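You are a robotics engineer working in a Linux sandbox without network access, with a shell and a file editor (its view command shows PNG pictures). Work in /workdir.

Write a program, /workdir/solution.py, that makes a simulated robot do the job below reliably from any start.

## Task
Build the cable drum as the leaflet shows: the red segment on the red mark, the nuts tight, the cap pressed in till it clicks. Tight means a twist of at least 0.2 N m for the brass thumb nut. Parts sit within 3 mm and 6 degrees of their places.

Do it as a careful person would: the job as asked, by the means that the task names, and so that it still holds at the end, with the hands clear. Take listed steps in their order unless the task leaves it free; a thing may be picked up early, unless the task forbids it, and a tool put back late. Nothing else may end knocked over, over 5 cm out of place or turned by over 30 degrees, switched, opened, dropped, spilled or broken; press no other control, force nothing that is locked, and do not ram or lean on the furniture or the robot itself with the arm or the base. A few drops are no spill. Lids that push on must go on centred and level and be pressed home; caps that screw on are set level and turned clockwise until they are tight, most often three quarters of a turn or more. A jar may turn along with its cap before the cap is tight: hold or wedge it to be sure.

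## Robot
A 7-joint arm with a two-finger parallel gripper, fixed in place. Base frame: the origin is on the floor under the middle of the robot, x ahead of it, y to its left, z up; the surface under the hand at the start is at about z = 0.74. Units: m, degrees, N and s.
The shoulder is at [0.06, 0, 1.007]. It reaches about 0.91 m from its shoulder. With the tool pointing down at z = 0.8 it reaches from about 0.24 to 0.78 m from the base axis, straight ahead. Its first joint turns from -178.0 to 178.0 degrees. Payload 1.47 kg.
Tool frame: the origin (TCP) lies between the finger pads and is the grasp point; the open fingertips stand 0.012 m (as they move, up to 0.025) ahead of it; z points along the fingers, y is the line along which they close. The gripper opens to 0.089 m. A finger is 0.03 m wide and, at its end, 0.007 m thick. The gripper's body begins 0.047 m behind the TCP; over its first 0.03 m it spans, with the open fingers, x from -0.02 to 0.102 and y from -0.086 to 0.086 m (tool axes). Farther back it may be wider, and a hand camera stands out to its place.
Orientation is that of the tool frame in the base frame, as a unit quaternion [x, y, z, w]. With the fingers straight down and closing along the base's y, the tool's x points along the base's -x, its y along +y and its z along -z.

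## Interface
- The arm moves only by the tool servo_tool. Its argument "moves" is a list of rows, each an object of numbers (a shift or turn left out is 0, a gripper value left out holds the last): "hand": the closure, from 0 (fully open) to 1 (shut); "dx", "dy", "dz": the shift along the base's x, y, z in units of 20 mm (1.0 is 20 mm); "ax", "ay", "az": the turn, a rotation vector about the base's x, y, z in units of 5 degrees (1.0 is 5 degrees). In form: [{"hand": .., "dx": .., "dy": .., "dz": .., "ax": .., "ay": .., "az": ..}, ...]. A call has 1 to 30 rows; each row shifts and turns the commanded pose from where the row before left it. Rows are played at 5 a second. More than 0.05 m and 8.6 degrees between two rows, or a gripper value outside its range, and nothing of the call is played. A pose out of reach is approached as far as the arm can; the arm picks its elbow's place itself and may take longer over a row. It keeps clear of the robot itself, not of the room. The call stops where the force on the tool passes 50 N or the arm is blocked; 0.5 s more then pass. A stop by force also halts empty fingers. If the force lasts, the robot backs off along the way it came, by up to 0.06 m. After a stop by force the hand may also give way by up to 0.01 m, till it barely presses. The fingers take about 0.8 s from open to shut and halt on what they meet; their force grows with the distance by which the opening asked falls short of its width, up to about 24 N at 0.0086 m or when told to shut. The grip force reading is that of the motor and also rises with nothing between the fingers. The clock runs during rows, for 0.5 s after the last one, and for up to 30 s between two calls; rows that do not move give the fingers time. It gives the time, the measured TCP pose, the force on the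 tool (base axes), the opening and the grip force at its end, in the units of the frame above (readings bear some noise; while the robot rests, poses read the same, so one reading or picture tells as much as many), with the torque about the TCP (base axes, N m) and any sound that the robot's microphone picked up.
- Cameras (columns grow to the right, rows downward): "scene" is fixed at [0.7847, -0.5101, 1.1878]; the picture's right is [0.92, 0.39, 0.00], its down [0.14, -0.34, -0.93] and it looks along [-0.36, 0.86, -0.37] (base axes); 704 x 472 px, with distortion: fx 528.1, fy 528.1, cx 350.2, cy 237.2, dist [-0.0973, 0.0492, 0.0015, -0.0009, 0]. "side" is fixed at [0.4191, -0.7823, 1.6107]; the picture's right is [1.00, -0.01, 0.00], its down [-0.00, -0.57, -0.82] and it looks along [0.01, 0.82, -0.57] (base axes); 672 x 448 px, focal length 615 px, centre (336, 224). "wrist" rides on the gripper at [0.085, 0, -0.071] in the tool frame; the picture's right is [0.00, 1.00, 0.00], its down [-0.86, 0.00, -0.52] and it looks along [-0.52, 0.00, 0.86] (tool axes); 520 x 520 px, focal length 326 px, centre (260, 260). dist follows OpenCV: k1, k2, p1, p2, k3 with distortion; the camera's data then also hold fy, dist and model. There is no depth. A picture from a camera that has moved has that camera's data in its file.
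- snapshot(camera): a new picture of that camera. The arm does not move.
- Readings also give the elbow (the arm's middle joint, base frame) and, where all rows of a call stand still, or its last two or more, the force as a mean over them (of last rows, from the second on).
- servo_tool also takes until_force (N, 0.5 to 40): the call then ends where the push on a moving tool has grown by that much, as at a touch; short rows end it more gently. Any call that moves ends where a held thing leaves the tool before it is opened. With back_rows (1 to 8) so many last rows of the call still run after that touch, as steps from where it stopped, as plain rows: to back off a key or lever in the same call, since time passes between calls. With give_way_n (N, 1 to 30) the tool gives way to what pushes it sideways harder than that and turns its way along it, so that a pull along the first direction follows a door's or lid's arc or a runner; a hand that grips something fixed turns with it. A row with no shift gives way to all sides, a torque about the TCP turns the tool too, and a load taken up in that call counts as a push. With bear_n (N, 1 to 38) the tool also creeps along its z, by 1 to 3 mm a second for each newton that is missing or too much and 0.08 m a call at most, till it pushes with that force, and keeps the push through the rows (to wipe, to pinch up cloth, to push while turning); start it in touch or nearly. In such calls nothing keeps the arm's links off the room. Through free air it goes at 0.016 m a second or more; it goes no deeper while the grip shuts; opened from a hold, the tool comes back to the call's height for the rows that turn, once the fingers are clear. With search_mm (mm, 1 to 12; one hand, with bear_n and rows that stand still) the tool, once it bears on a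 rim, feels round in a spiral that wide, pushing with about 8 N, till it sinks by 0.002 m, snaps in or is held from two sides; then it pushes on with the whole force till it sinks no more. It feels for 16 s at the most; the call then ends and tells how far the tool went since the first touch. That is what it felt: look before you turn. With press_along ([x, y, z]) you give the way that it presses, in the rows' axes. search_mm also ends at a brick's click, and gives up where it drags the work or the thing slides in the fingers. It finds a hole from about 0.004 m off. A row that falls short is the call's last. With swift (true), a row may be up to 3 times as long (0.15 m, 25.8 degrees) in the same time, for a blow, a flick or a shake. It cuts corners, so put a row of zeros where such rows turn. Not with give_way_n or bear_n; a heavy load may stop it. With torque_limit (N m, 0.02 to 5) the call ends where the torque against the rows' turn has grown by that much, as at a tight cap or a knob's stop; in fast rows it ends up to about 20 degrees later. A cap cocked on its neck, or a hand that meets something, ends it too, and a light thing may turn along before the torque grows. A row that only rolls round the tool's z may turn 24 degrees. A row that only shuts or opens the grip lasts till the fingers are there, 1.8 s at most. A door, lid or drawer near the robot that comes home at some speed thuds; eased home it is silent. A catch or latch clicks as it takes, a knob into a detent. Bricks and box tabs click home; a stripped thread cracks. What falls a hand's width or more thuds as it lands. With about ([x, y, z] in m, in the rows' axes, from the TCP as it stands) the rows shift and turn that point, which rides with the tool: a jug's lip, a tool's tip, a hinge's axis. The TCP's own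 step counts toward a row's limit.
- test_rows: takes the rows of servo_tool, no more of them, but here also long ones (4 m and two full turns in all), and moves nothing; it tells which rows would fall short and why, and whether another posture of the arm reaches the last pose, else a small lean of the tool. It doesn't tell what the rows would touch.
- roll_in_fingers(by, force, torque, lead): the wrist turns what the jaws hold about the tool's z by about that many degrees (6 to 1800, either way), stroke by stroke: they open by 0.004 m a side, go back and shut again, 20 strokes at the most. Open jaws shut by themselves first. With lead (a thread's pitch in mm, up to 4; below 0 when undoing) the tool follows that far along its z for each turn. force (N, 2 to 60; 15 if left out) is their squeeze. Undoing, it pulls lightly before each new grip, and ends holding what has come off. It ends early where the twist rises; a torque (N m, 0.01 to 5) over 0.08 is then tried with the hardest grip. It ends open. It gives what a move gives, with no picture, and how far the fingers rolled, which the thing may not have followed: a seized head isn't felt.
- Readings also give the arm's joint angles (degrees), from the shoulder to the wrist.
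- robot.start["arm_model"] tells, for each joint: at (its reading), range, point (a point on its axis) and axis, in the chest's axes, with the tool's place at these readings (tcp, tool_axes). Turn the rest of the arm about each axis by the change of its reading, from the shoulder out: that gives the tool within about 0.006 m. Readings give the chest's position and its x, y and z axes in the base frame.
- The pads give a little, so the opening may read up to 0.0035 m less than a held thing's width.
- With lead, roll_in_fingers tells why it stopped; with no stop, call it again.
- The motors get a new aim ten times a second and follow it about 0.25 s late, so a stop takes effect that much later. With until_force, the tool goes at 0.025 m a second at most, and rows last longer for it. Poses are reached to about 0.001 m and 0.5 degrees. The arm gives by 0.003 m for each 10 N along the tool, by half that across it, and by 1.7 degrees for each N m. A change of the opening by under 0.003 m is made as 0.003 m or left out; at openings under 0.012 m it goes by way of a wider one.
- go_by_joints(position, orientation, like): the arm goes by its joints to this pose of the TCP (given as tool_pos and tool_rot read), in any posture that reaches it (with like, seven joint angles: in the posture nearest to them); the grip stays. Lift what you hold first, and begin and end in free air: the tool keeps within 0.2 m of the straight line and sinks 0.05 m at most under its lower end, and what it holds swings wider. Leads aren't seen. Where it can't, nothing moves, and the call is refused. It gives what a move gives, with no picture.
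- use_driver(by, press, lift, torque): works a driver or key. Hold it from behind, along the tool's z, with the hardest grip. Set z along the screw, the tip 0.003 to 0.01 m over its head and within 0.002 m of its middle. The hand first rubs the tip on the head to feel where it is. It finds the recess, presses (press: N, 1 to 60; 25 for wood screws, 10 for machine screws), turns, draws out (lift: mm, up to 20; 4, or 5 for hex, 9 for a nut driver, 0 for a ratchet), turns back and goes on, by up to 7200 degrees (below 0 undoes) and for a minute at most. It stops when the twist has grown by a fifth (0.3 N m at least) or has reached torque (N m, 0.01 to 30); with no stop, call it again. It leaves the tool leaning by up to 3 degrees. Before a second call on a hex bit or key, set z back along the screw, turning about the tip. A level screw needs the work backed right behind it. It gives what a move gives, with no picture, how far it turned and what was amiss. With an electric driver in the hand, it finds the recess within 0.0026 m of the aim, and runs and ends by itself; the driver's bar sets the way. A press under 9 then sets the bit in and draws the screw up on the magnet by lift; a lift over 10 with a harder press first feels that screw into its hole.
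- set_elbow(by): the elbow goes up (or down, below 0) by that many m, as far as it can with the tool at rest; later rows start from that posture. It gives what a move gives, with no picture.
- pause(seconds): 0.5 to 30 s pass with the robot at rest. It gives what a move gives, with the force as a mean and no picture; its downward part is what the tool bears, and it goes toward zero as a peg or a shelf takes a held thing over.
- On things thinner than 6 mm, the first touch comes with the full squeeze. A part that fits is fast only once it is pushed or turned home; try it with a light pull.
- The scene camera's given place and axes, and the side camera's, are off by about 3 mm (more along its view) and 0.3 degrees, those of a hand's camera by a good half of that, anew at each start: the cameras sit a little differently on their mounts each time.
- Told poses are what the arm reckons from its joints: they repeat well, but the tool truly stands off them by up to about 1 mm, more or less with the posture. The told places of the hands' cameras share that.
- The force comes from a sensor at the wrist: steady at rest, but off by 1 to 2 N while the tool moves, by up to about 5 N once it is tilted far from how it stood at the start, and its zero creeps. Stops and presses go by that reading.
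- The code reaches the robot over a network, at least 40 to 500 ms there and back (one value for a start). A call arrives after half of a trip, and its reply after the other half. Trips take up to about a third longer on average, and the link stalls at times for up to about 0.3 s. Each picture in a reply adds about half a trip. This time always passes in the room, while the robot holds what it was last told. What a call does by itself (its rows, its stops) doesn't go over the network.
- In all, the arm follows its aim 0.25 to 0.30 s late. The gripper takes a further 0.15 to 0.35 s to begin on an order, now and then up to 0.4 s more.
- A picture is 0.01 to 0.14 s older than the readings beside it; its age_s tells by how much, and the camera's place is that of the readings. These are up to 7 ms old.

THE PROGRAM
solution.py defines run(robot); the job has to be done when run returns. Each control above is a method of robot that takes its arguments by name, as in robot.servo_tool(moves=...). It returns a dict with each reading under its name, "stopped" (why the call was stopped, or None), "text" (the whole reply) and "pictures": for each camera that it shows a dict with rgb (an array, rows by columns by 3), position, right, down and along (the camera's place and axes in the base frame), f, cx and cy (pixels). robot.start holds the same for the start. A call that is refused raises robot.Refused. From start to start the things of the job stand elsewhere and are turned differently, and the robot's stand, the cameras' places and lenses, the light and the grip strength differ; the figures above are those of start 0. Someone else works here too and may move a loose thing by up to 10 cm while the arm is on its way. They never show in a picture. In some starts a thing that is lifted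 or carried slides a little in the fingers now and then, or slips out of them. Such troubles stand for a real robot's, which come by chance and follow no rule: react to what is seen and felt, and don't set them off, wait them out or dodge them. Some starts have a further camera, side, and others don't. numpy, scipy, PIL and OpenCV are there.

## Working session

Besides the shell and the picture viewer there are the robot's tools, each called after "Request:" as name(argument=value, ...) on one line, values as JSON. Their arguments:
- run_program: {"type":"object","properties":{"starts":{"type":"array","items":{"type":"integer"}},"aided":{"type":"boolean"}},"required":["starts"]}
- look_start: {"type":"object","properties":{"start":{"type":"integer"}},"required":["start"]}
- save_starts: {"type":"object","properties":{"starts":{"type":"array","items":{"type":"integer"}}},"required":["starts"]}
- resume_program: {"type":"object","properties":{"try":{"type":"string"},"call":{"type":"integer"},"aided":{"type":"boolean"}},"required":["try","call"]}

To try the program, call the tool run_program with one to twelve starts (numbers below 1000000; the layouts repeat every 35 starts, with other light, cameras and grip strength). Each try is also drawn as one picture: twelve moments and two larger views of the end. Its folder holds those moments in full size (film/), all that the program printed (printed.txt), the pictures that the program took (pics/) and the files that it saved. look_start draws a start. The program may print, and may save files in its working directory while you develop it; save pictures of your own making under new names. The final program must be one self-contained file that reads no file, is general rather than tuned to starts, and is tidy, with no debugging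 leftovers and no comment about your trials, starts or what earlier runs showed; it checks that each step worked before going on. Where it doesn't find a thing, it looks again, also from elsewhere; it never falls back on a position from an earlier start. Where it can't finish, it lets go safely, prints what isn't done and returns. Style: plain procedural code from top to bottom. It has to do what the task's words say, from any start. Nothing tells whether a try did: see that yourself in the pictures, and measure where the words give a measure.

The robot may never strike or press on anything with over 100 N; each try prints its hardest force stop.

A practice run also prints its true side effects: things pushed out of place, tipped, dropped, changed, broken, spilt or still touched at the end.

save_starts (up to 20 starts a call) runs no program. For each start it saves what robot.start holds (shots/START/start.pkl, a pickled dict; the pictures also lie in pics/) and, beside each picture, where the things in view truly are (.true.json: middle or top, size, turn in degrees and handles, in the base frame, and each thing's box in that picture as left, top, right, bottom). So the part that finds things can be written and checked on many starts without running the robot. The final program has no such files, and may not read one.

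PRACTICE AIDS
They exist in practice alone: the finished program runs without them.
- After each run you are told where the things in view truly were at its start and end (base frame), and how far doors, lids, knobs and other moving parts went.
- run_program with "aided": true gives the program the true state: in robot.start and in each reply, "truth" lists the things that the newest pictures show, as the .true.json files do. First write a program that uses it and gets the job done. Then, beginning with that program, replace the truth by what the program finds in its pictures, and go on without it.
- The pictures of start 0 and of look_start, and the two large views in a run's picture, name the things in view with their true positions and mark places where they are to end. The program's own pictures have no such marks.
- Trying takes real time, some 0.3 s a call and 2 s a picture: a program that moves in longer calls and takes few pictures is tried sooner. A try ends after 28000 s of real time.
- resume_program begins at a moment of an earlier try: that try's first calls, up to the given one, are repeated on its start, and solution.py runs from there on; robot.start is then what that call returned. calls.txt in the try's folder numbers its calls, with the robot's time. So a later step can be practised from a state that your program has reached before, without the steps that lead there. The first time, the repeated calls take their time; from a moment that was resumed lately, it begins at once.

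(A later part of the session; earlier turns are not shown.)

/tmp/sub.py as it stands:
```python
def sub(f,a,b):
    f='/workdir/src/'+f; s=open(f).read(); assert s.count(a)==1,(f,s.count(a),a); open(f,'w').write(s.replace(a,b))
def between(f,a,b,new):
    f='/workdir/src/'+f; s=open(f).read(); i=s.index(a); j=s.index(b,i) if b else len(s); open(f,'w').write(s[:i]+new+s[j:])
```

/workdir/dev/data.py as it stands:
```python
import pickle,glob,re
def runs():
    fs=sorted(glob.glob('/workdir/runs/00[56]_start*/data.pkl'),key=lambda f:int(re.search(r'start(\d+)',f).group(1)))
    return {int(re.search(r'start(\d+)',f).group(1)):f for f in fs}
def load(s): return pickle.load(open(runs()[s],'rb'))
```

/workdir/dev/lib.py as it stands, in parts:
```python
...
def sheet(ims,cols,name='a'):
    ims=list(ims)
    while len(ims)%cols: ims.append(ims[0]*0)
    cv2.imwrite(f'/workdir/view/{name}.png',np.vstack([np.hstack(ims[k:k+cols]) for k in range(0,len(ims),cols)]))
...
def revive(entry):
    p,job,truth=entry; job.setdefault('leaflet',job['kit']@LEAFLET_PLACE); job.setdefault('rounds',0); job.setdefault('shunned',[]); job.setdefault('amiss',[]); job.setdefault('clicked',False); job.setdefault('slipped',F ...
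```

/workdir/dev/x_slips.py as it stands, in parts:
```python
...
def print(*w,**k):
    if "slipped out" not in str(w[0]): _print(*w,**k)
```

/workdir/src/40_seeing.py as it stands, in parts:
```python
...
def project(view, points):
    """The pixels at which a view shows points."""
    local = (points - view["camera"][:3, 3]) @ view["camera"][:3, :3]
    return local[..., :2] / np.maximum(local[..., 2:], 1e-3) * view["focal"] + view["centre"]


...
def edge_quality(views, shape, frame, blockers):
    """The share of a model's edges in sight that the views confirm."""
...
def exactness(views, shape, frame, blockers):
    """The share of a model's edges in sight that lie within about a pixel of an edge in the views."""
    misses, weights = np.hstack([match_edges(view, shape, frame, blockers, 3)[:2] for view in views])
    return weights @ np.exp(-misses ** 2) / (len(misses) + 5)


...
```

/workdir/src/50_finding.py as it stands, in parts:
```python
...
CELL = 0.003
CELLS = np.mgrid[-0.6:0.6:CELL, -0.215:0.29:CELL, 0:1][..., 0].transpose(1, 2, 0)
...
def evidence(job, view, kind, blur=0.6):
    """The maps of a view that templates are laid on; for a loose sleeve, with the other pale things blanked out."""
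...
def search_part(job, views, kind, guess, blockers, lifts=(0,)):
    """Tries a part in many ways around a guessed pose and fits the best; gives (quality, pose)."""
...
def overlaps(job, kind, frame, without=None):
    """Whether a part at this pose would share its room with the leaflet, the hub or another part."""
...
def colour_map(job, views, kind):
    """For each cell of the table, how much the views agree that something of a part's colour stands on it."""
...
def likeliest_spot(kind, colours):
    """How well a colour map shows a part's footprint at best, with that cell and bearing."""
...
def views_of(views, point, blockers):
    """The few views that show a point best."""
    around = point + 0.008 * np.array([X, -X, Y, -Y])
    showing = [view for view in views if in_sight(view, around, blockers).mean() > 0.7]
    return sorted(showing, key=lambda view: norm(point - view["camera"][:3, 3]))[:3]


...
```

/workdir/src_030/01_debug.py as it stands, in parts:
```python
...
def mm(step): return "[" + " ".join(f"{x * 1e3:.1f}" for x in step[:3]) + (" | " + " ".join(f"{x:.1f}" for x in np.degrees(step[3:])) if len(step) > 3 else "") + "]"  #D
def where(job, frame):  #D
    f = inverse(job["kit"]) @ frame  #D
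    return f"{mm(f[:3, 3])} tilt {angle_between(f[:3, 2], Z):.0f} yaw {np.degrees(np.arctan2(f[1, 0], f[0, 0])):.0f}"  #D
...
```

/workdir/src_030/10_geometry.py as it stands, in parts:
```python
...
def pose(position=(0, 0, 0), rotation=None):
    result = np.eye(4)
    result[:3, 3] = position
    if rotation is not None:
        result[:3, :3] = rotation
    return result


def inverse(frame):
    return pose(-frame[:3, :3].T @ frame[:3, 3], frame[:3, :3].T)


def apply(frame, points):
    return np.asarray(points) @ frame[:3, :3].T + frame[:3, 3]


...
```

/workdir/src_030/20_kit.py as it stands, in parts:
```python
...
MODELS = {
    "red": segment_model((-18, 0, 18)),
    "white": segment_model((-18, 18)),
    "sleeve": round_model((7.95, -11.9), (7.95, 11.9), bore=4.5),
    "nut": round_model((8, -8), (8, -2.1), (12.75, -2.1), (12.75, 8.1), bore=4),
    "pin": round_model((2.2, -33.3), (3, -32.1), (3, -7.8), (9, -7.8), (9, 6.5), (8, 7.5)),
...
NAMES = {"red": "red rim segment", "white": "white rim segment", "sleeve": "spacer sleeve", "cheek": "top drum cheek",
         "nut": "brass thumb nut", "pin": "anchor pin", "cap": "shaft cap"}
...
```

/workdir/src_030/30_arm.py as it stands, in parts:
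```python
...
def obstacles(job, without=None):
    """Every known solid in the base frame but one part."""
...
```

```bash
cd /workdir && cat src/80_job.py; cat dev/t_drops.py
```

```text
# ---------------------------------------------------------------- building

# The leaflet's steps in their order, each with the pose of its part in the kit frame.
SEATS = ([("red", pose(polar(RIM_RADIUS, RED_SLOT, RIM_TOP - 0.012), about(Z, RED_SLOT - 90)))]
         + [("white", pose(polar(RIM_RADIUS, slot, RIM_TOP - 0.012), about(Z, slot - 90))) for slot in WHITE_SLOTS]
         + [("sleeve", pose(stud + Z * (RIM_TOP - 0.012))) for stud in STUDS] + [("cheek", pose(Z * CHEEK_TOP))]
         + [("nut", pose(stud + Z * (CHEEK_TOP + 0.008))) for stud in STUDS[::-1]]
         + [("pin", pose(ANCHOR + Z * (CHEEK_TOP + 0.0075))), ("cap", pose(Z * (TUBE_TOP + 0.005)))])
# How far over its seat a part meets what it goes onto, and how far over it the part may be let go.
ENTRY = {"red": 0.024, "white": 0.024, "sleeve": 0.046, "cheek": 0.0305, "nut": 0.017, "pin": 0.026, "cap": 0.01}
STAYS_PROUD = {"sleeve": 0.028, "nut": 0.011, "pin": 0.016, "cap": 0.004}
TAPS = MM * np.array([(0, 0), (-1.2, 0), (1.2, 0), (-2.4, 0), (2.4, 0), (-0.6, 1.2), (-0.6, -1.2)])
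PITCH, TIGHT, NUT_OPENING, SIDE_GIVE = 0.00125, 0.2, 0.034, 0.00015


def the_cheek(job):
    return next(part for part in job["parts"] if part["kind"] == "cheek")


def built_solids(job, without=None):
    """The solids of the parts that are built in, but one."""
    built = [part for part in job["parts"] if part["built"] and part is not without]
    return [solid for part in built for solid in placed(MODELS[part["kind"]]["solids"], part["pose"])]


def follow_drum(job):
    """Measures the drum anew, in case the board has been pushed."""
    views, covers = look_around(job, apply(job["kit"], Z * RIM_TOP), 0.24), built_solids(job)
    if not views:
        return
    frame = fit(views, HUB, job["kit"], covers, (14, 10, 7, 5, 3, 2), (0.01, 0.01, 1e-5, 1e-5, 1e-5, 0.1))
    log(" drum", mm(difference(frame, job["kit"])), edge_quality(views, HUB, frame, covers), edge_quality(views, HUB, job["kit"], covers))  #D
    if edge_quality(views, HUB, frame, covers) > edge_quality(views, HUB, job["kit"], covers) + 0.1:
        for part in job["parts"]:
            part["pose"] = frame @ inverse(job["kit"]) @ part["pose"] if part["built"] else part["pose"]
        job["kit"] = frame


def anchor_seat(job, seat):
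    """The pin's seat, midway between the segment's hole and that of the cheek, which turns a little with the nuts."""
    cheek, views = the_cheek(job), look_around(job, seat[:3, 3], 0.16)
    if views:
        slack = (0.002, 0.002, 0.0002, 1e-4, 1e-4, 0.03)
        cheek["pose"] = fit(views, MODELS["cheek"], cheek["pose"], obstacles(job, cheek), (6, 4, 3, 2), slack)
    log("anchor", where(job, cheek["pose"]), mm((apply(cheek["pose"], ANCHOR) - seat[:3, 3]) @ job["kit"][:3, :3]))  #D
    return shifted(seat, (apply(cheek["pose"], ANCHOR) - seat[:3, 3]) * [0.5, 0.5, 0])


def sighted(job, view, target):
    """The target as this view of the drum shows it, which takes out the arm's own error at this posture."""
    own = the_cheek(job) if job["held"]["kind"] == "pin" else None
    shape, frame = (MODELS["cheek"], own["pose"]) if own else (HUB, job["kit"])
    covers = built_solids(job, own) + placed(MODELS[job["held"]["kind"]]["solids"], view["tool"] @ job["grip"])
    return fit([view], shape, frame, covers, (4, 3, 2), (0.0003, 0.0003, 0.00005, 1e-4, 1e-4, 0.001)) @ inverse(frame) @ target


def tap_in(job, goal, taps, allowed):
    """Lowers the tool to a goal, and a little aside of it each time the part lands on a rim; tells whether it got down."""
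    side, top = unit(goal[:3, 1] * [1, 1, 0]), tool_pose(job)[2, 3] - goal[2, 3]
    for ahead, aside in taps:
        aim = shifted(goal, np.cross(Z, side) * ahead + side * aside)
        glide(job, shifted(aim, Z * top), 0.004, 0)
        follow(job, [shifted(aim, Z * height) for height in np.linspace(top, -0.002, int(top / 0.0025) + 3)], 1, until_force=8)
        height = tool_pose(job)[2, 3] - goal[2, 3]
        log("  lowered", mm(difference(tool_pose(job), goal)), job["reading"]["wrist_force"])  #D
        if has_dropped(job) or height < allowed:
            return not has_dropped(job)
        top = min(top, height + 0.004)
    return False


def lower_in(job, seat, target, view):
    """Lowers the held part onto its pins, stud or hole, aiming anew when it does not go in; tells whether it went in."""
    allowed, start = max(0.003, STAYS_PROUD.get(job["held"]["kind"], 0) - (target - seat)[2, 3]), tool_pose(job)[2, 3]
    for attempt, count in enumerate((1, 3, len(TAPS), len(TAPS))):
        goal = tool_for(job, sighted(job, view, target))
        if tap_in(job, goal, TAPS[:count], allowed):
            return True
        if has_dropped(job):
            break
        glide(job, shifted(goal, Z * (start - goal[2, 3])), 0.006)
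        view = take_view(job)
        if has_dropped(job) or not measure_grip(job, view, slid=attempt == 2):
            break
    return False


def shows_seated(job, views, part, seat):
    """Whether the views show a part in its seat."""
    if not views:
        return False
    shape, blockers = MODELS[part["kind"]], obstacles(job, part)
    frame = fit(views, shape, seat, blockers, (4, 3, 2), (0.001, 0.001, 0.0003, 0.005, 0.005, 0.01))
    score = edge_quality(views, shape, frame, blockers)
    log("  seated", [view["n"] for view in views], round(score, 2), mm(difference(frame, seat)), off(part["kind"], seat))  #D
    return score > 0.3 and norm((frame - seat)[:3, 3]) < 0.002


def seat_goals(kind, seat):
    """The seat, and places part of the way down from which a sleeve, the pin, or a segment held leaning drops home."""
    if kind in SEGMENTS:
        pivot = np.array((0, -0.004, -0.012))
        return [(seat, 0)] + [(seat @ pose(pivot + Z * 0.007, about(X, lean)) @ pose(-pivot), 1 + lean ** 2 / 12)
                              for lean in (0, 2, 4, 6)]
    heights = {"sleeve": (0, 0.012, 0.024), "pin": (0, 0.006, 0.012)}.get(kind, (0,))
    spins = range(0, 360, 15) if kind in ROUND else (0,)
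    return [(seat @ pose(Z * height, about(Z, spin)), height * 50) for height in heights for spin in spins]


def upright_at(job, fingertips, opening):
    """The tool pose that points straight down, turned as it is now, with the fingertips at a point."""
    axes = tool_pose(job)[:3, :3]
    return pose(fingertips + Z * fingertip(opening), swing(axes[:, 2], -Z) @ axes)


def roll_rows(degrees):
    """Rows that roll the upright tool clockwise and down along the thread, or back if the angle is below 0."""
    count = int(abs(degrees) / 23) + 1
    return [{"az": -degrees / count / 5, "dz": -max(degrees, 0) / count / 360 * PITCH / 0.02}] * count


def wind_back(job, fingertips, degrees):
    """Opens the fingers round the nut, centres them on it once the arm is free of load, and rolls the wrist back."""
    set_hand(job, NUT_OPENING)
    centring = rows_along(tool_pose(job), sweep(tool_pose(job), upright_at(job, fingertips, 0.0254), 0.004))
    command(job, "servo_tool", moves=centring + roll_rows(-degrees) + [{}])


def twist_felt(job, fingertips):
    """Turns the nut on in small steps with the hardest grip; gives the greatest twist that the wrist felt."""
    wind_back(job, fingertips, 40)
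    zero, twist = np.mean([command(job, "pause", seconds=0.5)["torque"][2] for _ in range(3)]), 0
    set_hand(job, 0)
    for _ in range(13):
        twist = max(twist, command(job, "servo_tool", moves=roll_rows(3))["torque"][2] - zero)
        if twist > 1.2 * TIGHT:
            break
    log("  twist", round(twist, 2), job["reading"]["grasp_force"])  #D
    return twist


def tighten(job, seat):
    """Runs a nut down its stud stroke by stroke, following its sideways pull, and twists it fast; tells whether it is tight."""
    fingertips, twists = np.r_[(tool_pose(job) @ job["grip"])[:2, 3], seat[2, 3] + 0.0022], []
    for stroke in range(17):
        wind_back(job, fingertips, max(job["reading"]["joint angles"][6] + 135, 0))
        reply = command(job, "servo_tool", moves=[{"hand": 1}] + roll_rows(270), torque_limit=0.12)
        fingertips[:2] += 0.6 * SIDE_GIVE * np.array(reply["wrist_force"][:2])
        if reply["stopped"] or stroke > 9:
            twists.append(twist_felt(job, fingertips))
            if max(twists) > (1.2 if len(twists) < 4 else 1.04) * TIGHT:
                print(f"The nut is tight at {max(twists):.2f} N m.")
                return True
    return False


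def press_down(job, point):
    """Pushes with the shut fingertips down to a point, as far as a gentle force takes them."""
    set_hand(job, 0)
    goal = upright_at(job, point, 0)
    if travel(job, shifted(goal, Z * 0.03)):
        glide(job, goal, 0.002, until_force=10)
        glide(job, shifted(goal, Z * 0.04), 0.008)
    set_hand(job, 0.05)


def press_cap(job, seat):
    """Presses the cap with the shut fingertips, harder each time, until it clicks; tells whether it did."""
    set_hand(job, 0)
    top = upright_at(job, seat[:3, 3] + Z * 0.005, 0)
    for options in ({"bear_n": 25}, {"bear_n": 38, "give_way_n": 4}, {"bear_n": 38}):
        glide(job, shifted(top, Z * 0.008), 0.008)
        glide(job, top, 0.003, until_force=4)
        command(job, "servo_tool", moves=[{}] * 15, **options)
        if job["clicked"]:
            break
    else:
        glide(job, shifted(top, -Z * 0.01), 0.002, 0, until_force=8)
    glide(job, shifted(top, Z * 0.04), 0.008)
    set_hand(job, 0.05)
    return job["clicked"]


def is_seated(job, part, seat):
    """Whether a part is seen in its seat, from where the hand is or else on a closer look."""
    return shows_seated(job, [take_view(job)], part, seat) or shows_seated(job, look_around(job, seat[:3, 3], 0.16), part, seat)


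def build_in(job, seat):
    """Carries the held part to its seat and puts it home; tells whether it is there."""
    part, kind = job["held"], job["held"]["kind"]
    job["clicked"] = False
    target, view = carry(job, seat_goals(kind, seat), seat[2, 3] + ENTRY[kind] + 0.005, exact=True)
    if target is None or not lower_in(job, seat, target, view):
        return False
    width = job["reading"]["opening"]
    fast = kind == "nut" and tighten(job, seat)
    let_go(job, width)
    fast = fast or (kind == "cap" and press_cap(job, seat))
    seated = is_seated(job, part, seat)
    if not seated and kind in (*SEGMENTS, "pin"):
        press_down(job, seat[:3, 3] + Z * MODELS[kind]["edges"][:, 2].max())
        seated = is_seated(job, part, seat)
    if fast or seated:
        part["pose"], part["built"] = seat, True
    if fast and not seated:
        job["amiss"].append(f"the {NAMES[kind]} is fast but was not seen in its seat")
    if seated and not fast and kind in ("nut", "cap"):
        job["amiss"].append(f"the {NAMES[kind]} " + ("is not tight" if kind == "nut" else "has not clicked"))
    return part["built"]


def fitting_holds(kind):
    """The holds with which a part can be built in; those that bring the camera too low to see the seat cost more."""
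    holds = [hold for hold in HOLDS[kind] if hold["tilt"] == 0 or kind not in ("nut", "cap")]
    return [dict(hold, cost=hold["cost"] + max(-hold["tilt"], 0) / 24) for hold in holds
            if abs(hold["tool"][2, 1]) < 0.1 and hold["width"] > 0.01 and np.allclose(hold["tip"], np.eye(4))]


def next_part(job, kind):
    """The loose part of a kind to try next: first one that lies on the drum, else the least tried; None if none is found."""
    for look_again in (False, True, True):
        if look_again:
            take_stock(job)
        loose = [part for part in job["parts"] if part["kind"] == kind and not part["built"]]
        if loose:
            return min(loose, key=lambda part: part["tries"] - 3 * (norm((part["pose"] - job["kit"])[:2, 3]) < 0.105))
    return None


def do_step(job, kind, place):
    """Builds in one part of a kind at its place in the kit; tells whether that worked."""
    for _ in range(16):
        seat = anchor_seat(job, job["kit"] @ place) if kind == "pin" else job["kit"] @ place
        part = next_part(job, kind)
        if part is None:
            break
        part["tries"] += 1
        if not inspect(job, part):
            continue
        plan = plan_move(job, part, seat_goals(kind, seat), fitting_holds(kind))
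        log(" plan", plan and (round(float(plan["cost"]), 2), show_hold(plan["hold"]), where(job, plan["target"] @ plan["hold"]["tool"])))  #D
        taken = plan is not None and take(job, part, plan)
        if taken and build_in(job, seat):
            return True
        if not plan and move_aside(job, part):
            part["tries"] -= 0.7
        elif not plan and not job["held"] and not part["sure"]:
            doubt(job, part)
        missed = taken and not has_dropped(job)
        empty_hand(job)
        if missed:
            print(f"The {NAMES[kind]} did not go in and was put down again.")
            follow_drum(job)
    return False


def measure_kit(job, far_views):
    """Guesses the kit's pose from far views and measures it from close by; tells whether the hub was there."""
    job["kit"], job["mount"] = guess_kit(far_views), np.eye(4)
    job["leaflet"] = job["kit"] @ LEAFLET_PLACE
    job["parts"] = [{"kind": "cheek", "pose": job["kit"] @ CHEEK_REST, "built": False, "tries": 0}]
    hub, (right, back, _) = apply(job["kit"], Z * 0.04), job["kit"][:3, :3].T
    views = look(job, hub, 0.27, Z, back)
    if not views:
        return False
    job["kit"] = fit(views, LAYOUT, job["kit"], [], (20, 14, 8, 5, 3), (0.01, 0.01, 0.001, 1e-4, 1e-4, 0.1))
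    for away, wish, heading in ((0.2, right + 1.5 * Z, right), (0.17, back + 3 * Z, back), (0.2, 1.5 * Z - right, -right)):
        views += look(job, hub, away, wish, heading)
    score = calibrate(job, views)
    log("kit", round(score, 2), job["kit"][:3, 3] * 1e3, mm(difference(job["mount"], np.eye(4))))  #D
    job["parts"][0]["pose"], job["leaflet"] = job["kit"] @ CHEEK_REST, find_leaflet(job, far_views + views)
    log("leaflet", where(job, job["leaflet"]))  #D
    measure_wood(job, views)
    return score > 0.5


def locate_kit(job):
    """Finds the kit, with further views from the hand's first place if need be; tells whether it was found."""
    views, first_place = [make_view(job, picture) for picture in job["robot"].start["pictures"].values()], tool_pose(job)
    for heading in (0, 60, 120):
        if measure_kit(job, views):
            return True
        if travel(job, pose(first_place[:3, 3], tool_rotation(heading, 40))):
            views.append(take_view(job))
    return measure_kit(job, views)


def build(job):
    """Goes through the leaflet's steps, and stops at one that fails."""
    for index, (kind, place) in enumerate(SEATS):
        if index < sum(part["built"] for part in job["parts"]): continue  #D
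        log("STEP", kind, round(time.process_time()))  #D
        if not do_step(job, kind, place):
            job["amiss"].append("still to be built in: " + ", ".join(NAMES[kind] for kind, _ in SEATS[index:]))
            return


def run(robot):
    """Finds the kit and its parts, builds the drum, and tells what is not done."""
    LOG["file"] = open("log.txt", "w")  #D
    start = robot.start
    job = {"robot": robot, "reading": start, "arm": arm_sizes(start),
           "mount": np.eye(4),  # how the wrist camera sits off its told pose
           "parts": [],  # every part found, with its kind and pose
           "held": None,  # the part in the hand; "grip" is its pose in the tool frame
           "decoys": [],  # finds that a closer look did not bear out
           "shunned": [],  # tool poses at which something went wrong
           "rounds": 0,  # how often the bench has been looked over
           "clicked": False, "slipped": False, "amiss": []}
    job["camera_on_tool"] = inverse(tool_pose(job)) @ camera_pose(start["pictures"]["wrist"])
    if not locate_kit(job):
        print("Not done: the drum's hub was not found, so nothing is built.")
        return
    take_stock(job)
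    build(job)
    glide(job, raised(job, tool_pose(job), 0.2))
    print("Not done: " + "; ".join(job["amiss"]) + "." if job["amiss"] else "The drum is built.")
# t_drops.py make RUNS.. | test [kinds]: the two views after each drop; is the part found from them?
exec(open('/workdir/dev/lib.py').read())
import re
from multiprocessing import Pool
def make(pats):
    out=[]
    for d in sorted(sum((glob.glob(f'/workdir/runs/{p}*') for p in pats),[])):
        if not os.path.exists(d+'/views.pkl'): continue
        run=os.path.basename(d); S=saved(run); n=0; kind='sleeve'
        for l in open(d+'/log.txt'):
            m=re.search(r'(last look|  grip) (\d+) ',l)
            if m: n=int(m[2])
            if ' STEP' in l: kind=l.split()[2]
            if 'DROPPED' in l and kind!='cheek' and n+2<=len(S) and S[n][2]: out.append((run,kind,n+1,S[n:n+2]))
    pickle.dump(out,open('/workdir/dev/drops.pkl','wb')); print(len(out))
def work(case):
    run,kind,n,entries=case; V=[]
    for e in entries: job,v=revive(e); V.append(v)
    LOG['truth']=V[0]['truth']+V[1]['truth']; out=[]
    for s,k,f in candidates(job,V,kind,(0,0.012)):
        mid,t=true_thing(kind,f); W=views_of(V,f[:3,3]+Z*.012,obstacles(job)) or V
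        out.append((t is not None and norm(mid-t['centre'])<0.008,s,exactness(W,MODELS[kind],f,obstacles(job)),where(job,f)))
    return run,kind,n,out
if __name__=='__main__':
    if sys.argv[1]=='make': make(sys.argv[2:]); sys.exit()
    C=[c for c in pickle.load(open('/workdir/dev/drops.pkl','rb')) if c[1] in sys.argv[2:] or not sys.argv[2:]]
    R=Pool(2).map(work,C); ok=0
    for run,kind,n,out in R:
        T=max([o for o in out if o[0]],default=None); F=max([o for o in out if not o[0]],default=None)
        good=T and T[1]>.5 and (not F or F[1]<T[1]); ok+=bool(good)
        if not good or os.environ.get('ALL'): print(run[:3],run[9:],kind,n,'true',T and f'{T[1]:.2f} {T[2]:.2f}','false',F and f'{F[1]:.2f} {F[2]:.2f} {F[3]}')
    print(ok,'of',len(R))
```

```bash
cd /workdir && cat dev/lib.py dev/v.py dev/sub.py dev/b_drops.py dev/x_slips.py; time OMP_NUM_THREADS=1 ALL=1 python3 dev/t_drops.py test sleeve
```

```text
import glob,sys,os,pickle,time
sys.path.insert(0,'/workdir/dev')
for _f in sorted(glob.glob('/workdir/src/*.py')): exec(compile(open(_f).read(),_f,'exec'))
import data as DATA
np.set_printoptions(precision=3,suppress=True,linewidth=200)
B45=about(Z,-45)
KIND={'red rim segment':'red','white rim segment':'white','spacer sleeve':'sleeve','brass thumb nut':'nut','anchor pin':'pin','shaft cap':'cap','top drum cheek':'cheek'}
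def things(t): return t['things'] if isinstance(t,dict) else t
def offline(s):
    "job and views from collected data"
    D=DATA.load(s); st=pickle.load(open(f'/workdir/shots/{s}/start.pkl','rb'))
    job=dict(robot=None,reading=st,arm=arm_sizes(st),parts=[],held=None,mount=np.eye(4))
    job['camera_on_tool']=inverse(tool_pose(job))@camera_pose(st['pictures']['wrist'])
    from truth import truth
    ch=[t for t in truth(s) if t['name']=='top drum cheek'][0]
    job['kit']=pose(np.r_[ch['centre'][:2],.7533]-B45@[.255,0,0],B45)
    V=[]; job['leaflet']=job['kit']@LEAFLET_PLACE
    for d in D:
        job['reading']=d['reading']; v=make_view(job,d['pic']); v['tag']=d['tag']; v['truth']=things(d['truth']); V.append(v)
    return job,V,st
def draw(view,items,margin=25,size=300,blockers=[]):
    "crop around the models, edges drawn"
    P=[project(view,seen_edges(view,sh,fr,blockers)[0]) for sh,fr in items]
    c=project(view,np.array([fr[:3,3] for _,fr in items])); A=np.vstack(P+[c]); mid=(A.min(0)+A.max(0))/2; half=(A.max(0)-A.min(0)).max()/2+margin; k=size/(2*half)
    M=np.array([[k,0,size/2-k*mid[0]],[0,k,size/2-k*mid[1]]]); im=cv2.warpAffine(view['image'][...,::-1].astype(np.uint8),M,(size,size),flags=cv2.INTER_CUBIC)
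    for p in np.vstack(P): 
        q=np.round(M@[*p,1]).astype(int)
        if (q>0).all() and (q<size-1).all(): im[q[1]-(size>250):q[1]+1,q[0]-(size>250):q[0]+1]=(0,255,0)
    return im
def sheet(ims,cols,name='a'):
    ims=list(ims)
    while len(ims)%cols: ims.append(ims[0]*0)
    cv2.imwrite(f'/workdir/view/{name}.png',np.vstack([np.hstack(ims[k:k+cols]) for k in range(0,len(ims),cols)]))
def saved(run):
    "views of a try: list of (job,view,truth); index n-1"
    out=[]; f=open(glob.glob(f'/workdir/runs/{run}')[0]+'/views.pkl','rb')
    while True:
        try: out.append(pickle.load(f))
        except EOFError: return out
def revive(entry):
    p,job,truth=entry; job.setdefault('leaflet',job['kit']@LEAFLET_PLACE); job.setdefault('rounds',0); job.setdefault('shunned',[]); job.setdefault('amiss',[]); job.setdefault('clicked',False); job.setdefault('slipped',False); LOG['truth']=truth; p=dict(p); p['rgb']=cv2.imdecode(p['rgb'],1); v=make_view(job,p); v['n']=0; v['truth']=truth and things(truth); return job,v
#!/usr/bin/env python3
# v.py run n n n ... [-s size] [-c cols] [-z]: saved wrist views with the believed parts drawn (-z: zoom on the TCP)
exec(open('/workdir/dev/lib.py').read())
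A=sys.argv[2:]; size=380; cols=4; zoom='-z' in A; raw='-r' in A; A=[a for a in A if a not in('-z','-r')]
if '-s' in A: i=A.index('-s'); size=int(A[i+1]); del A[i:i+2]
if '-c' in A: i=A.index('-c'); cols=int(A[i+1]); del A[i:i+2]
ims=[]; run=sys.argv[1]; S=saved(run)
for a in A:
    if '_' in a: S=saved(a); continue
    job,v=revive(S[int(a)-1]); k=size/(260 if zoom else 520); o=np.array([130,190]) if zoom else np.zeros(2)
    im=cv2.warpAffine(v['image'][...,::-1].astype(np.uint8),np.c_[np.eye(2)*k,-o*k+(k-1)/2],(size,size),flags=cv2.INTER_CUBIC)
    for p in [] if raw else job['parts']:
        fr=v['tool']@job['grip'] if p is job['held'] else p['pose']
        for q in ((project(v,seen_edges(v,MODELS[p['kind']],fr,obstacles(job,p))[0])-o+.5)*k-.5).round().astype(int):
            if (q>=0).all() and (q<size).all(): im[q[1],q[0]]=(255,0,255) if p is job['held'] else (0,255,0)
    cv2.putText(im,a,(3,16),0,.6,(0,255,255),2); ims.append(im)
sheet(ims,min(cols,len(ims)))
def sub(f,a,b):
    f='/workdir/src/'+f+('' if f.endswith('.py') else '.py'); s=open(f).read(); assert s.count(a)==1,(f,s.count(a),a); open(f,'w').write(s.replace(a,b))
def between(f,a,b,new):
    f='/workdir/src/'+f+('' if f.endswith('.py') else '.py'); s=open(f).read(); i=s.index(a); j=s.index(b,i) if b else len(s); open(f,'w').write(s[:i]+new+s[j:])
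DROPS=%s
_lower_in=lower_in
def lower_in(job,seat,target,view):
    todo=DROPS.get(job["held"]["kind"])
    if not todo: return _lower_in(job,seat,target,view)
    u,v,z=todo.pop(0); log("PRACTICE DROP",u,v,z)
    glide(job,shifted(tool_pose(job),Z*z*MM),0.004,until_force=5); glide(job,shifted(tool_pose(job),job["kit"][:3,:3]@[u,v,0]*MM))
    set_hand(job,job["reading"]["opening"]+0.012); job["slipped"]=True
    return False
def body(job):
    empty_hand(job)
    for _ in range(3):
        job["amiss"]=[]; build(job); print(job["amiss"])
        if not job["amiss"]: break

# practice harness: lets parts go at random points of the carry
_command=command; SLIP={"part":None,"rows":None,"rng":None,"p":0.4}
def command(job,name,**a):
    if SLIP["rng"] is None: SLIP["rng"]=np.random.default_rng(int(job["robot"].start["pictures"]["wrist"]["rgb"].sum()))
    if job["held"] is not SLIP["part"]:
        SLIP["part"]=job["held"]; SLIP["rows"]=int(SLIP["rng"].integers(3,24)) if job["held"] and job["held"].get("drops",0)<2 and SLIP["rng"].random()<SLIP["p"] else None
    if SLIP["rows"] is not None and name=="servo_tool":
        if "until_force" in a or job["slipped"]: SLIP["rows"]=None
        elif SLIP["rows"]<len(a["moves"]):
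            k=max(SLIP["rows"]-2,0); moves=[dict(m) for m in a["moves"][:k+4]]; moves[k]["hand"]=float(1-(job["reading"]["opening"]+0.008)/OPEN)
            SLIP["rows"]=None; job["held"]["drops"]=job["held"].get("drops",0)+1; log("PRACTICE SLIP")
            reply=_command(job,name,moves=moves); reply["stopped"]="left the tool"; job["slipped"]=True
            return reply
        else: SLIP["rows"]-=len(a["moves"])
    return _command(job,name,**a)
_print=print
def print(*w,**k):
    if "slipped out" not in str(w[0]): _print(*w,**k)
028 106 sleeve 67 true 0.66 0.67 false None
028 139 sleeve 82 true 0.52 0.75 false 0.25 0.28 [-117.4 96.7 12.5] tilt 63 yaw 84
030 123 sleeve 71 true 0.63 0.65 false None
033 301 sleeve 75 true 0.50 0.61 false 0.33 0.63 [-183.9 102.4 24.6] tilt 56 yaw 178
033 307 sleeve 86 true 0.64 0.57 false None
033 307 sleeve 94 true 0.72 0.56 false None
033 312 sleeve 123 true 0.68 0.66 false None
033 319 sleeve 70 true None false 0.22 0.52 [76.9 89.5 9.6] tilt 100 yaw -50
033 326 sleeve 84 true 0.70 0.71 false None
033 326 sleeve 93 true 0.43 0.66 false None
033 326 sleeve 118 true 0.48 0.76 false 0.45 0.75 [-488.5 76.9 6.2] tilt 88 yaw 171
033 326 sleeve 139 true 0.70 0.70 false None
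035 319 sleeve 5 true None false 0.22 0.62 [-171.8 88.1 14.0] tilt 36 yaw -89
035 319 sleeve 33 true None false None
035 319 sleeve 182 true 0.52 0.75 false None
035 319 sleeve 188 true None false 0.33 0.79 [109.7 118.4 -2.7] tilt 72 yaw 179
035 319 sleeve 220 true None false 0.30 0.73 [185.9 104.2 24.7] tilt 59 yaw 178
035 319 sleeve 412 true None false 0.21 0.65 [121.2 118.2 -2.1] tilt 68 yaw -177
9 of 18
real	1m5.434s
user	1m56.559s
sys	0m0.518s
```

```bash
cd /workdir && cat > dev/t_dropview.py <<'E'
exec(open('/workdir/dev/lib.py').read())
C=pickle.load(open('/workdir/dev/drops.pkl','rb')); ims=[]
for a in sys.argv[1:]:
    r,n=a.split(':')
    for run,kind,m,entries in C:
        if run.startswith(r.split('_')[0]) and run.endswith(r.split('_')[1]) and m==int(n):
            V=[]
            for e in entries: job,v=revive(e); V.append(v)
            T=[t for v in V for t in v['truth'] if t['name']==NAMES[kind] and all(norm(p['pose'][:3,3]-t['centre'])>.01 for p in job['parts'] if p['kind']==kind)]
            if not T: print(a,'not in truth'); continue
            c=np.array(T[0]['centre']); print(a,mm(apply(inverse(job['kit']),c)),T[0]['tilt'], 'wood level',job['wood level'])
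            for v in V:
                p=project(v,c); k=2.5; M=np.array([[k,0,125-k*p[0]],[0,k,125-k*p[1]]])
                ims.append(cv2.warpAffine(v['image'][...,::-1].astype(np.uint8),M,(250,250),flags=cv2.INTER_CUBIC))
                e=evidence(job,v,kind); ims.append(cv2.warpAffine((np.dstack([e[...,2],e[...,2],norm(e[...,:2],axis=2).clip(0,1)])*255).astype(np.uint8),M,(250,250)))
sheet(ims,4)
E
python3 dev/t_dropview.py 033_319:70 033_326:93 033_326:118 033_301:75 035_319:5 035_319:33 035_319:188 035_319:220
```

```text
033_319:70 [-37.4 -76.4 70.9] 0 wood level 148.66667
033_326:93 [-99.2 -75.9 8.7] 90 wood level 123.333336
033_326:118 [-511.6 78.4 -5.3] 90 wood level 123.333336
033_301:75 [-203.1 -37.5 8.9] 90 wood level 158.33333
035_319:5 [14.3 -43.3 46.9] 0 wood level 148.66667
035_319:33 [-21.6 15.5 42.9] 90 wood level 148.66667
035_319:188 [-21.6 15.5 42.9] 90 wood level 148.66667
035_319:220 [-18.1 14.8 41.9] 90 wood level 148.66667
```

View /workdir/view/a.png

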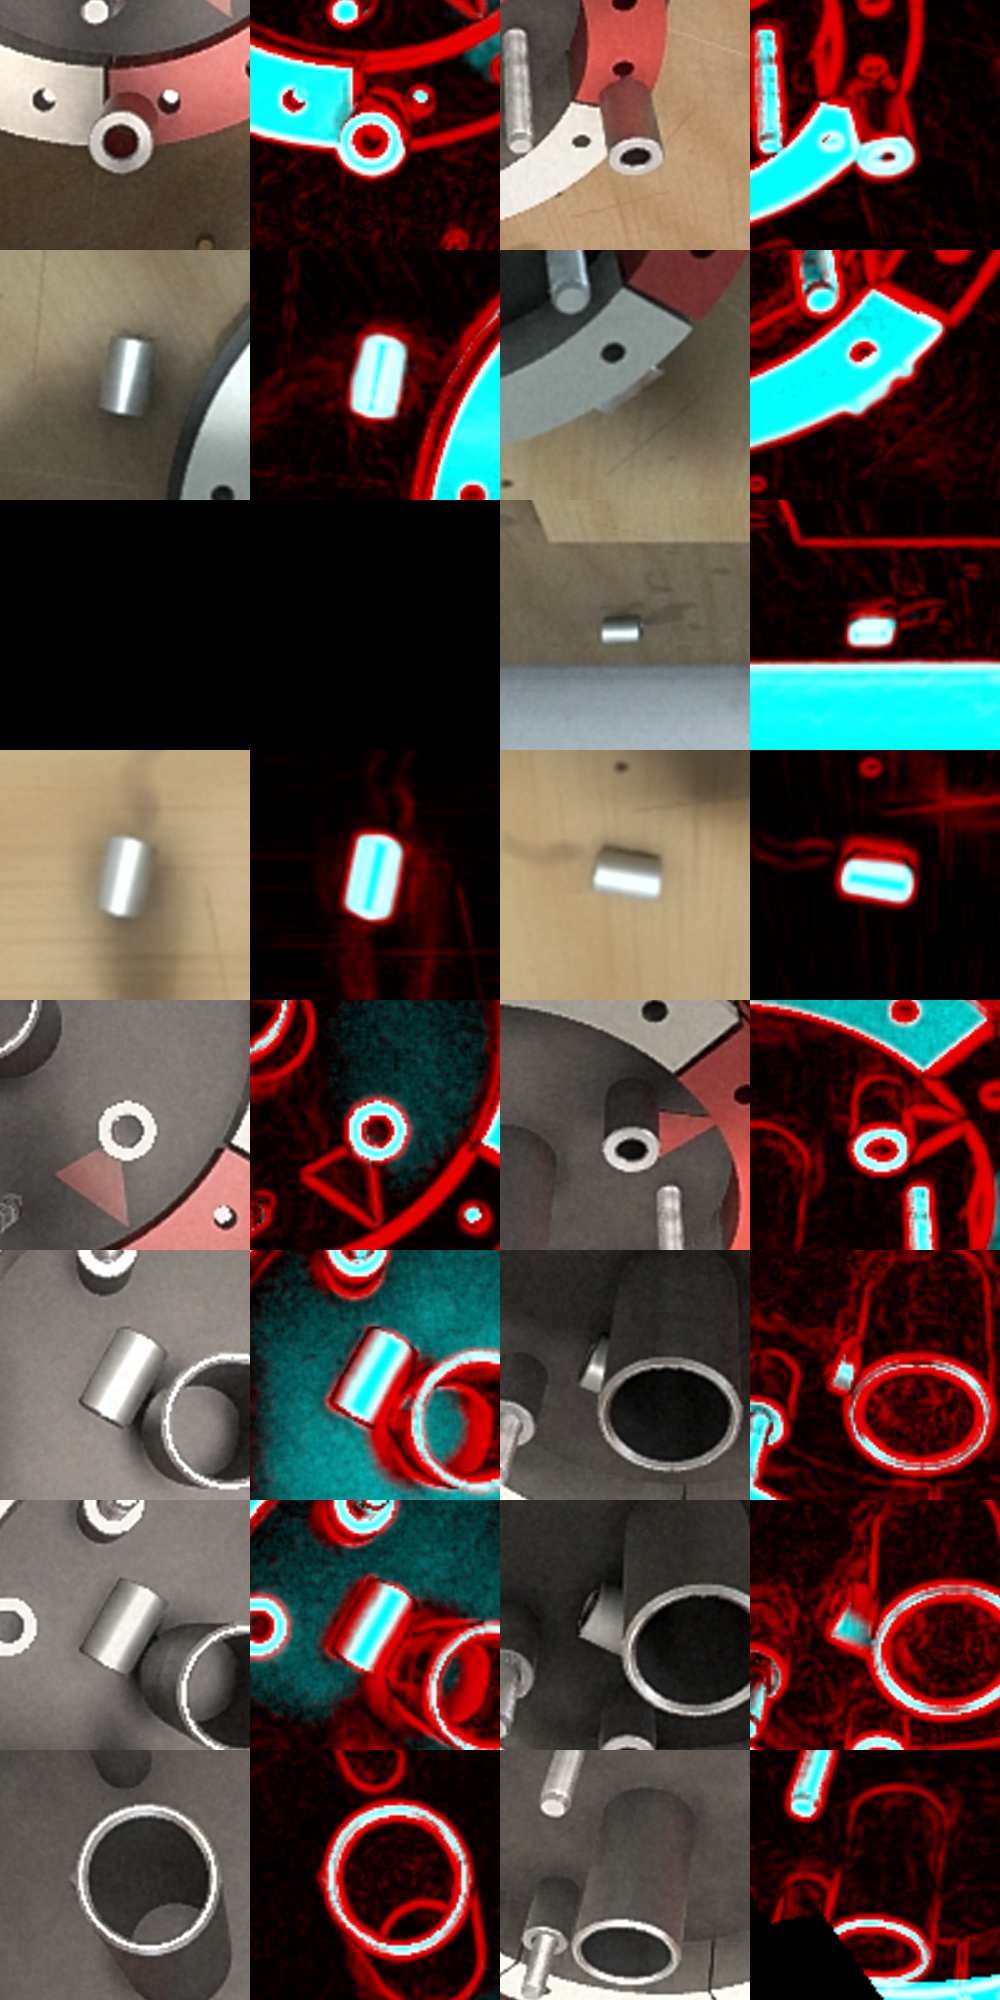

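```bash
cd /workdir && cat > dev/t_dropseed.py <<'E'
exec(open('/workdir/dev/lib.py').read())
C=pickle.load(open('/workdir/dev/drops.pkl','rb')); ims=[]
for a in sys.argv[1:]:
    r,n=a.split(':')
    for run,kind,m,entries in C:
        if run.startswith(r.split('_')[0]) and run.endswith(r.split('_')[1]) and m==int(n):
            V=[]
            for e in entries: job,v=revive(e); V.append(v)
            T=[t for v in V for t in v['truth'] if t['name']==NAMES[kind] and all(norm(p['pose'][:3,3]-t['centre'])>.01 for p in job['parts'] if p['kind']==kind)]
            c=np.array(T[0]['centre']); print(a,mm(apply(inverse(job['kit']),c)),T[0]['tilt'])
            col=colour_map(job,V,kind); im=cv2.cvtColor((col.T[::-1]*255).astype(np.uint8),cv2.COLOR_GRAY2BGR); im=cv2.resize(im,None,fx=2,fy=2)
            k=apply(inverse(job['kit']),c); cv2.circle(im,(int((k[0]+.6)/CELL*2),im.shape[0]-int((k[1]+.215)/CELL*2)),12,(0,0,255)); ims.append(im[60:,150:650])
            out=[]
            for _ in range(10):
                s,cell,b=likeliest_spot(kind,col)
                if cell is None: break
                out.append(f'{s:.2f}@{cell[0]*1e3:.0f},{cell[1]*1e3:.0f}'); col[norm(CELLS-cell,axis=2)<.016]=0
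            print('  seeds',*out)
            W=views_of(V,c+Z*.012,obstacles(job))
            if W:
                s,f=search_part(job,W,kind,pose(c),obstacles(job),(0,.012,.024)); print('  at truth',len(W),round(s,2),where(job,f),'ex',round(exactness(W,MODELS[kind],f,obstacles(job)),2),'edge',round(edge_quality(W,MODELS[kind],f,obstacles(job)),2),overlaps(job,kind,f))
sheet(ims,2)
E
python3 dev/t_dropseed.py 033_319:70 033_326:93 033_326:118 033_301:75 035_319:5 035_319:33 035_319:188 035_319:220
```

```text
033_319:70 [-37.4 -76.4 70.9] 0
  seeds 0.84@12,91 0.81@-132,97 0.80@72,97 0.77@-156,97 0.77@-93,97 0.77@111,94 0.74@-72,55 0.73@36,85 0.71@-57,-95 0.70@-69,94
  at truth 2 0.41 [-38.2 -77.7 70.5] tilt 1 yaw 45 ex 0.76 edge 0.72 False
033_326:93 [-99.2 -75.9 8.7] 90
  seeds 0.78@-33,85 0.77@-102,-71 0.73@-9,94 0.73@-96,100 0.71@-123,100 0.70@-72,100 0.65@-75,52 0.65@15,91 0.64@-147,100 0.59@-54,76
  at truth 2 0.42 [-98.9 -75.4 7.9] tilt 90 yaw 49 ex 0.66 edge 0.38 False
033_326:118 [-511.6 78.4 -5.3] 90
  seeds 0.78@-33,85 0.77@-513,76 0.77@-534,85 0.77@-480,70 0.77@-456,67 0.73@-9,94 0.71@-435,61 0.67@-81,100 0.65@-126,100 0.64@-75,52
  at truth 1 0.49 [-517.3 81.9 -5.1] tilt 90 yaw 173 ex 0.73 edge 0.26 False
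033_301:75 [-203.1 -37.5 8.9] 90
  seeds 0.87@-204,-41 0.86@-99,97 0.86@-132,97 0.86@-168,97 0.77@-75,97 0.70@-51,97 0.65@-66,64 0.63@-81,43 0.58@-192,97 0.58@-150,85
  at truth 2 0.5 [-201.7 -38.4 7.9] tilt 90 yaw 169 ex 0.61 edge 0.45 False
035_319:5 [14.3 -43.3 46.9] 0
  seeds 0.81@72,97 0.80@15,91 0.77@-141,97 0.77@-102,97 0.77@117,97 0.77@-78,97 0.75@-63,55 0.75@-165,97 0.69@39,85 0.67@-120,82
  at truth 2 0.6 [14.1 -45.0 46.7] tilt 0 yaw 45 ex 0.84 edge 0.8 False
035_319:33 [-21.6 15.5 42.9] 90
  seeds 0.85@69,97 0.84@-99,97 0.82@-123,97 0.82@93,97 0.81@-147,97 0.77@-75,97 0.76@-33,85 0.73@-9,94 0.70@120,97 0.66@-51,100
  at truth 1 0.43 [-22.3 14.9 42.9] tilt 90 yaw -29 ex 0.62 edge 0.42 False
035_319:188 [-21.6 15.5 42.9] 90
  seeds 0.77@75,100 0.77@-75,100 0.74@-99,100 0.73@51,97 0.73@-132,100 0.67@-30,88 0.64@-51,100 0.64@-24,13 0.64@105,103 0.62@-63,67
  at truth 1 0.4 [-22.2 15.1 42.9] tilt 90 yaw 151 ex 0.75 edge 0.35 False
035_319:220 [-18.1 14.8 41.9] 90
  seeds 0.83@108,97 0.83@81,97 0.83@132,97 0.77@168,97 0.77@-156,97 0.77@-66,49 0.75@66,73 0.73@57,97 0.70@-57,70 0.70@-126,76
```

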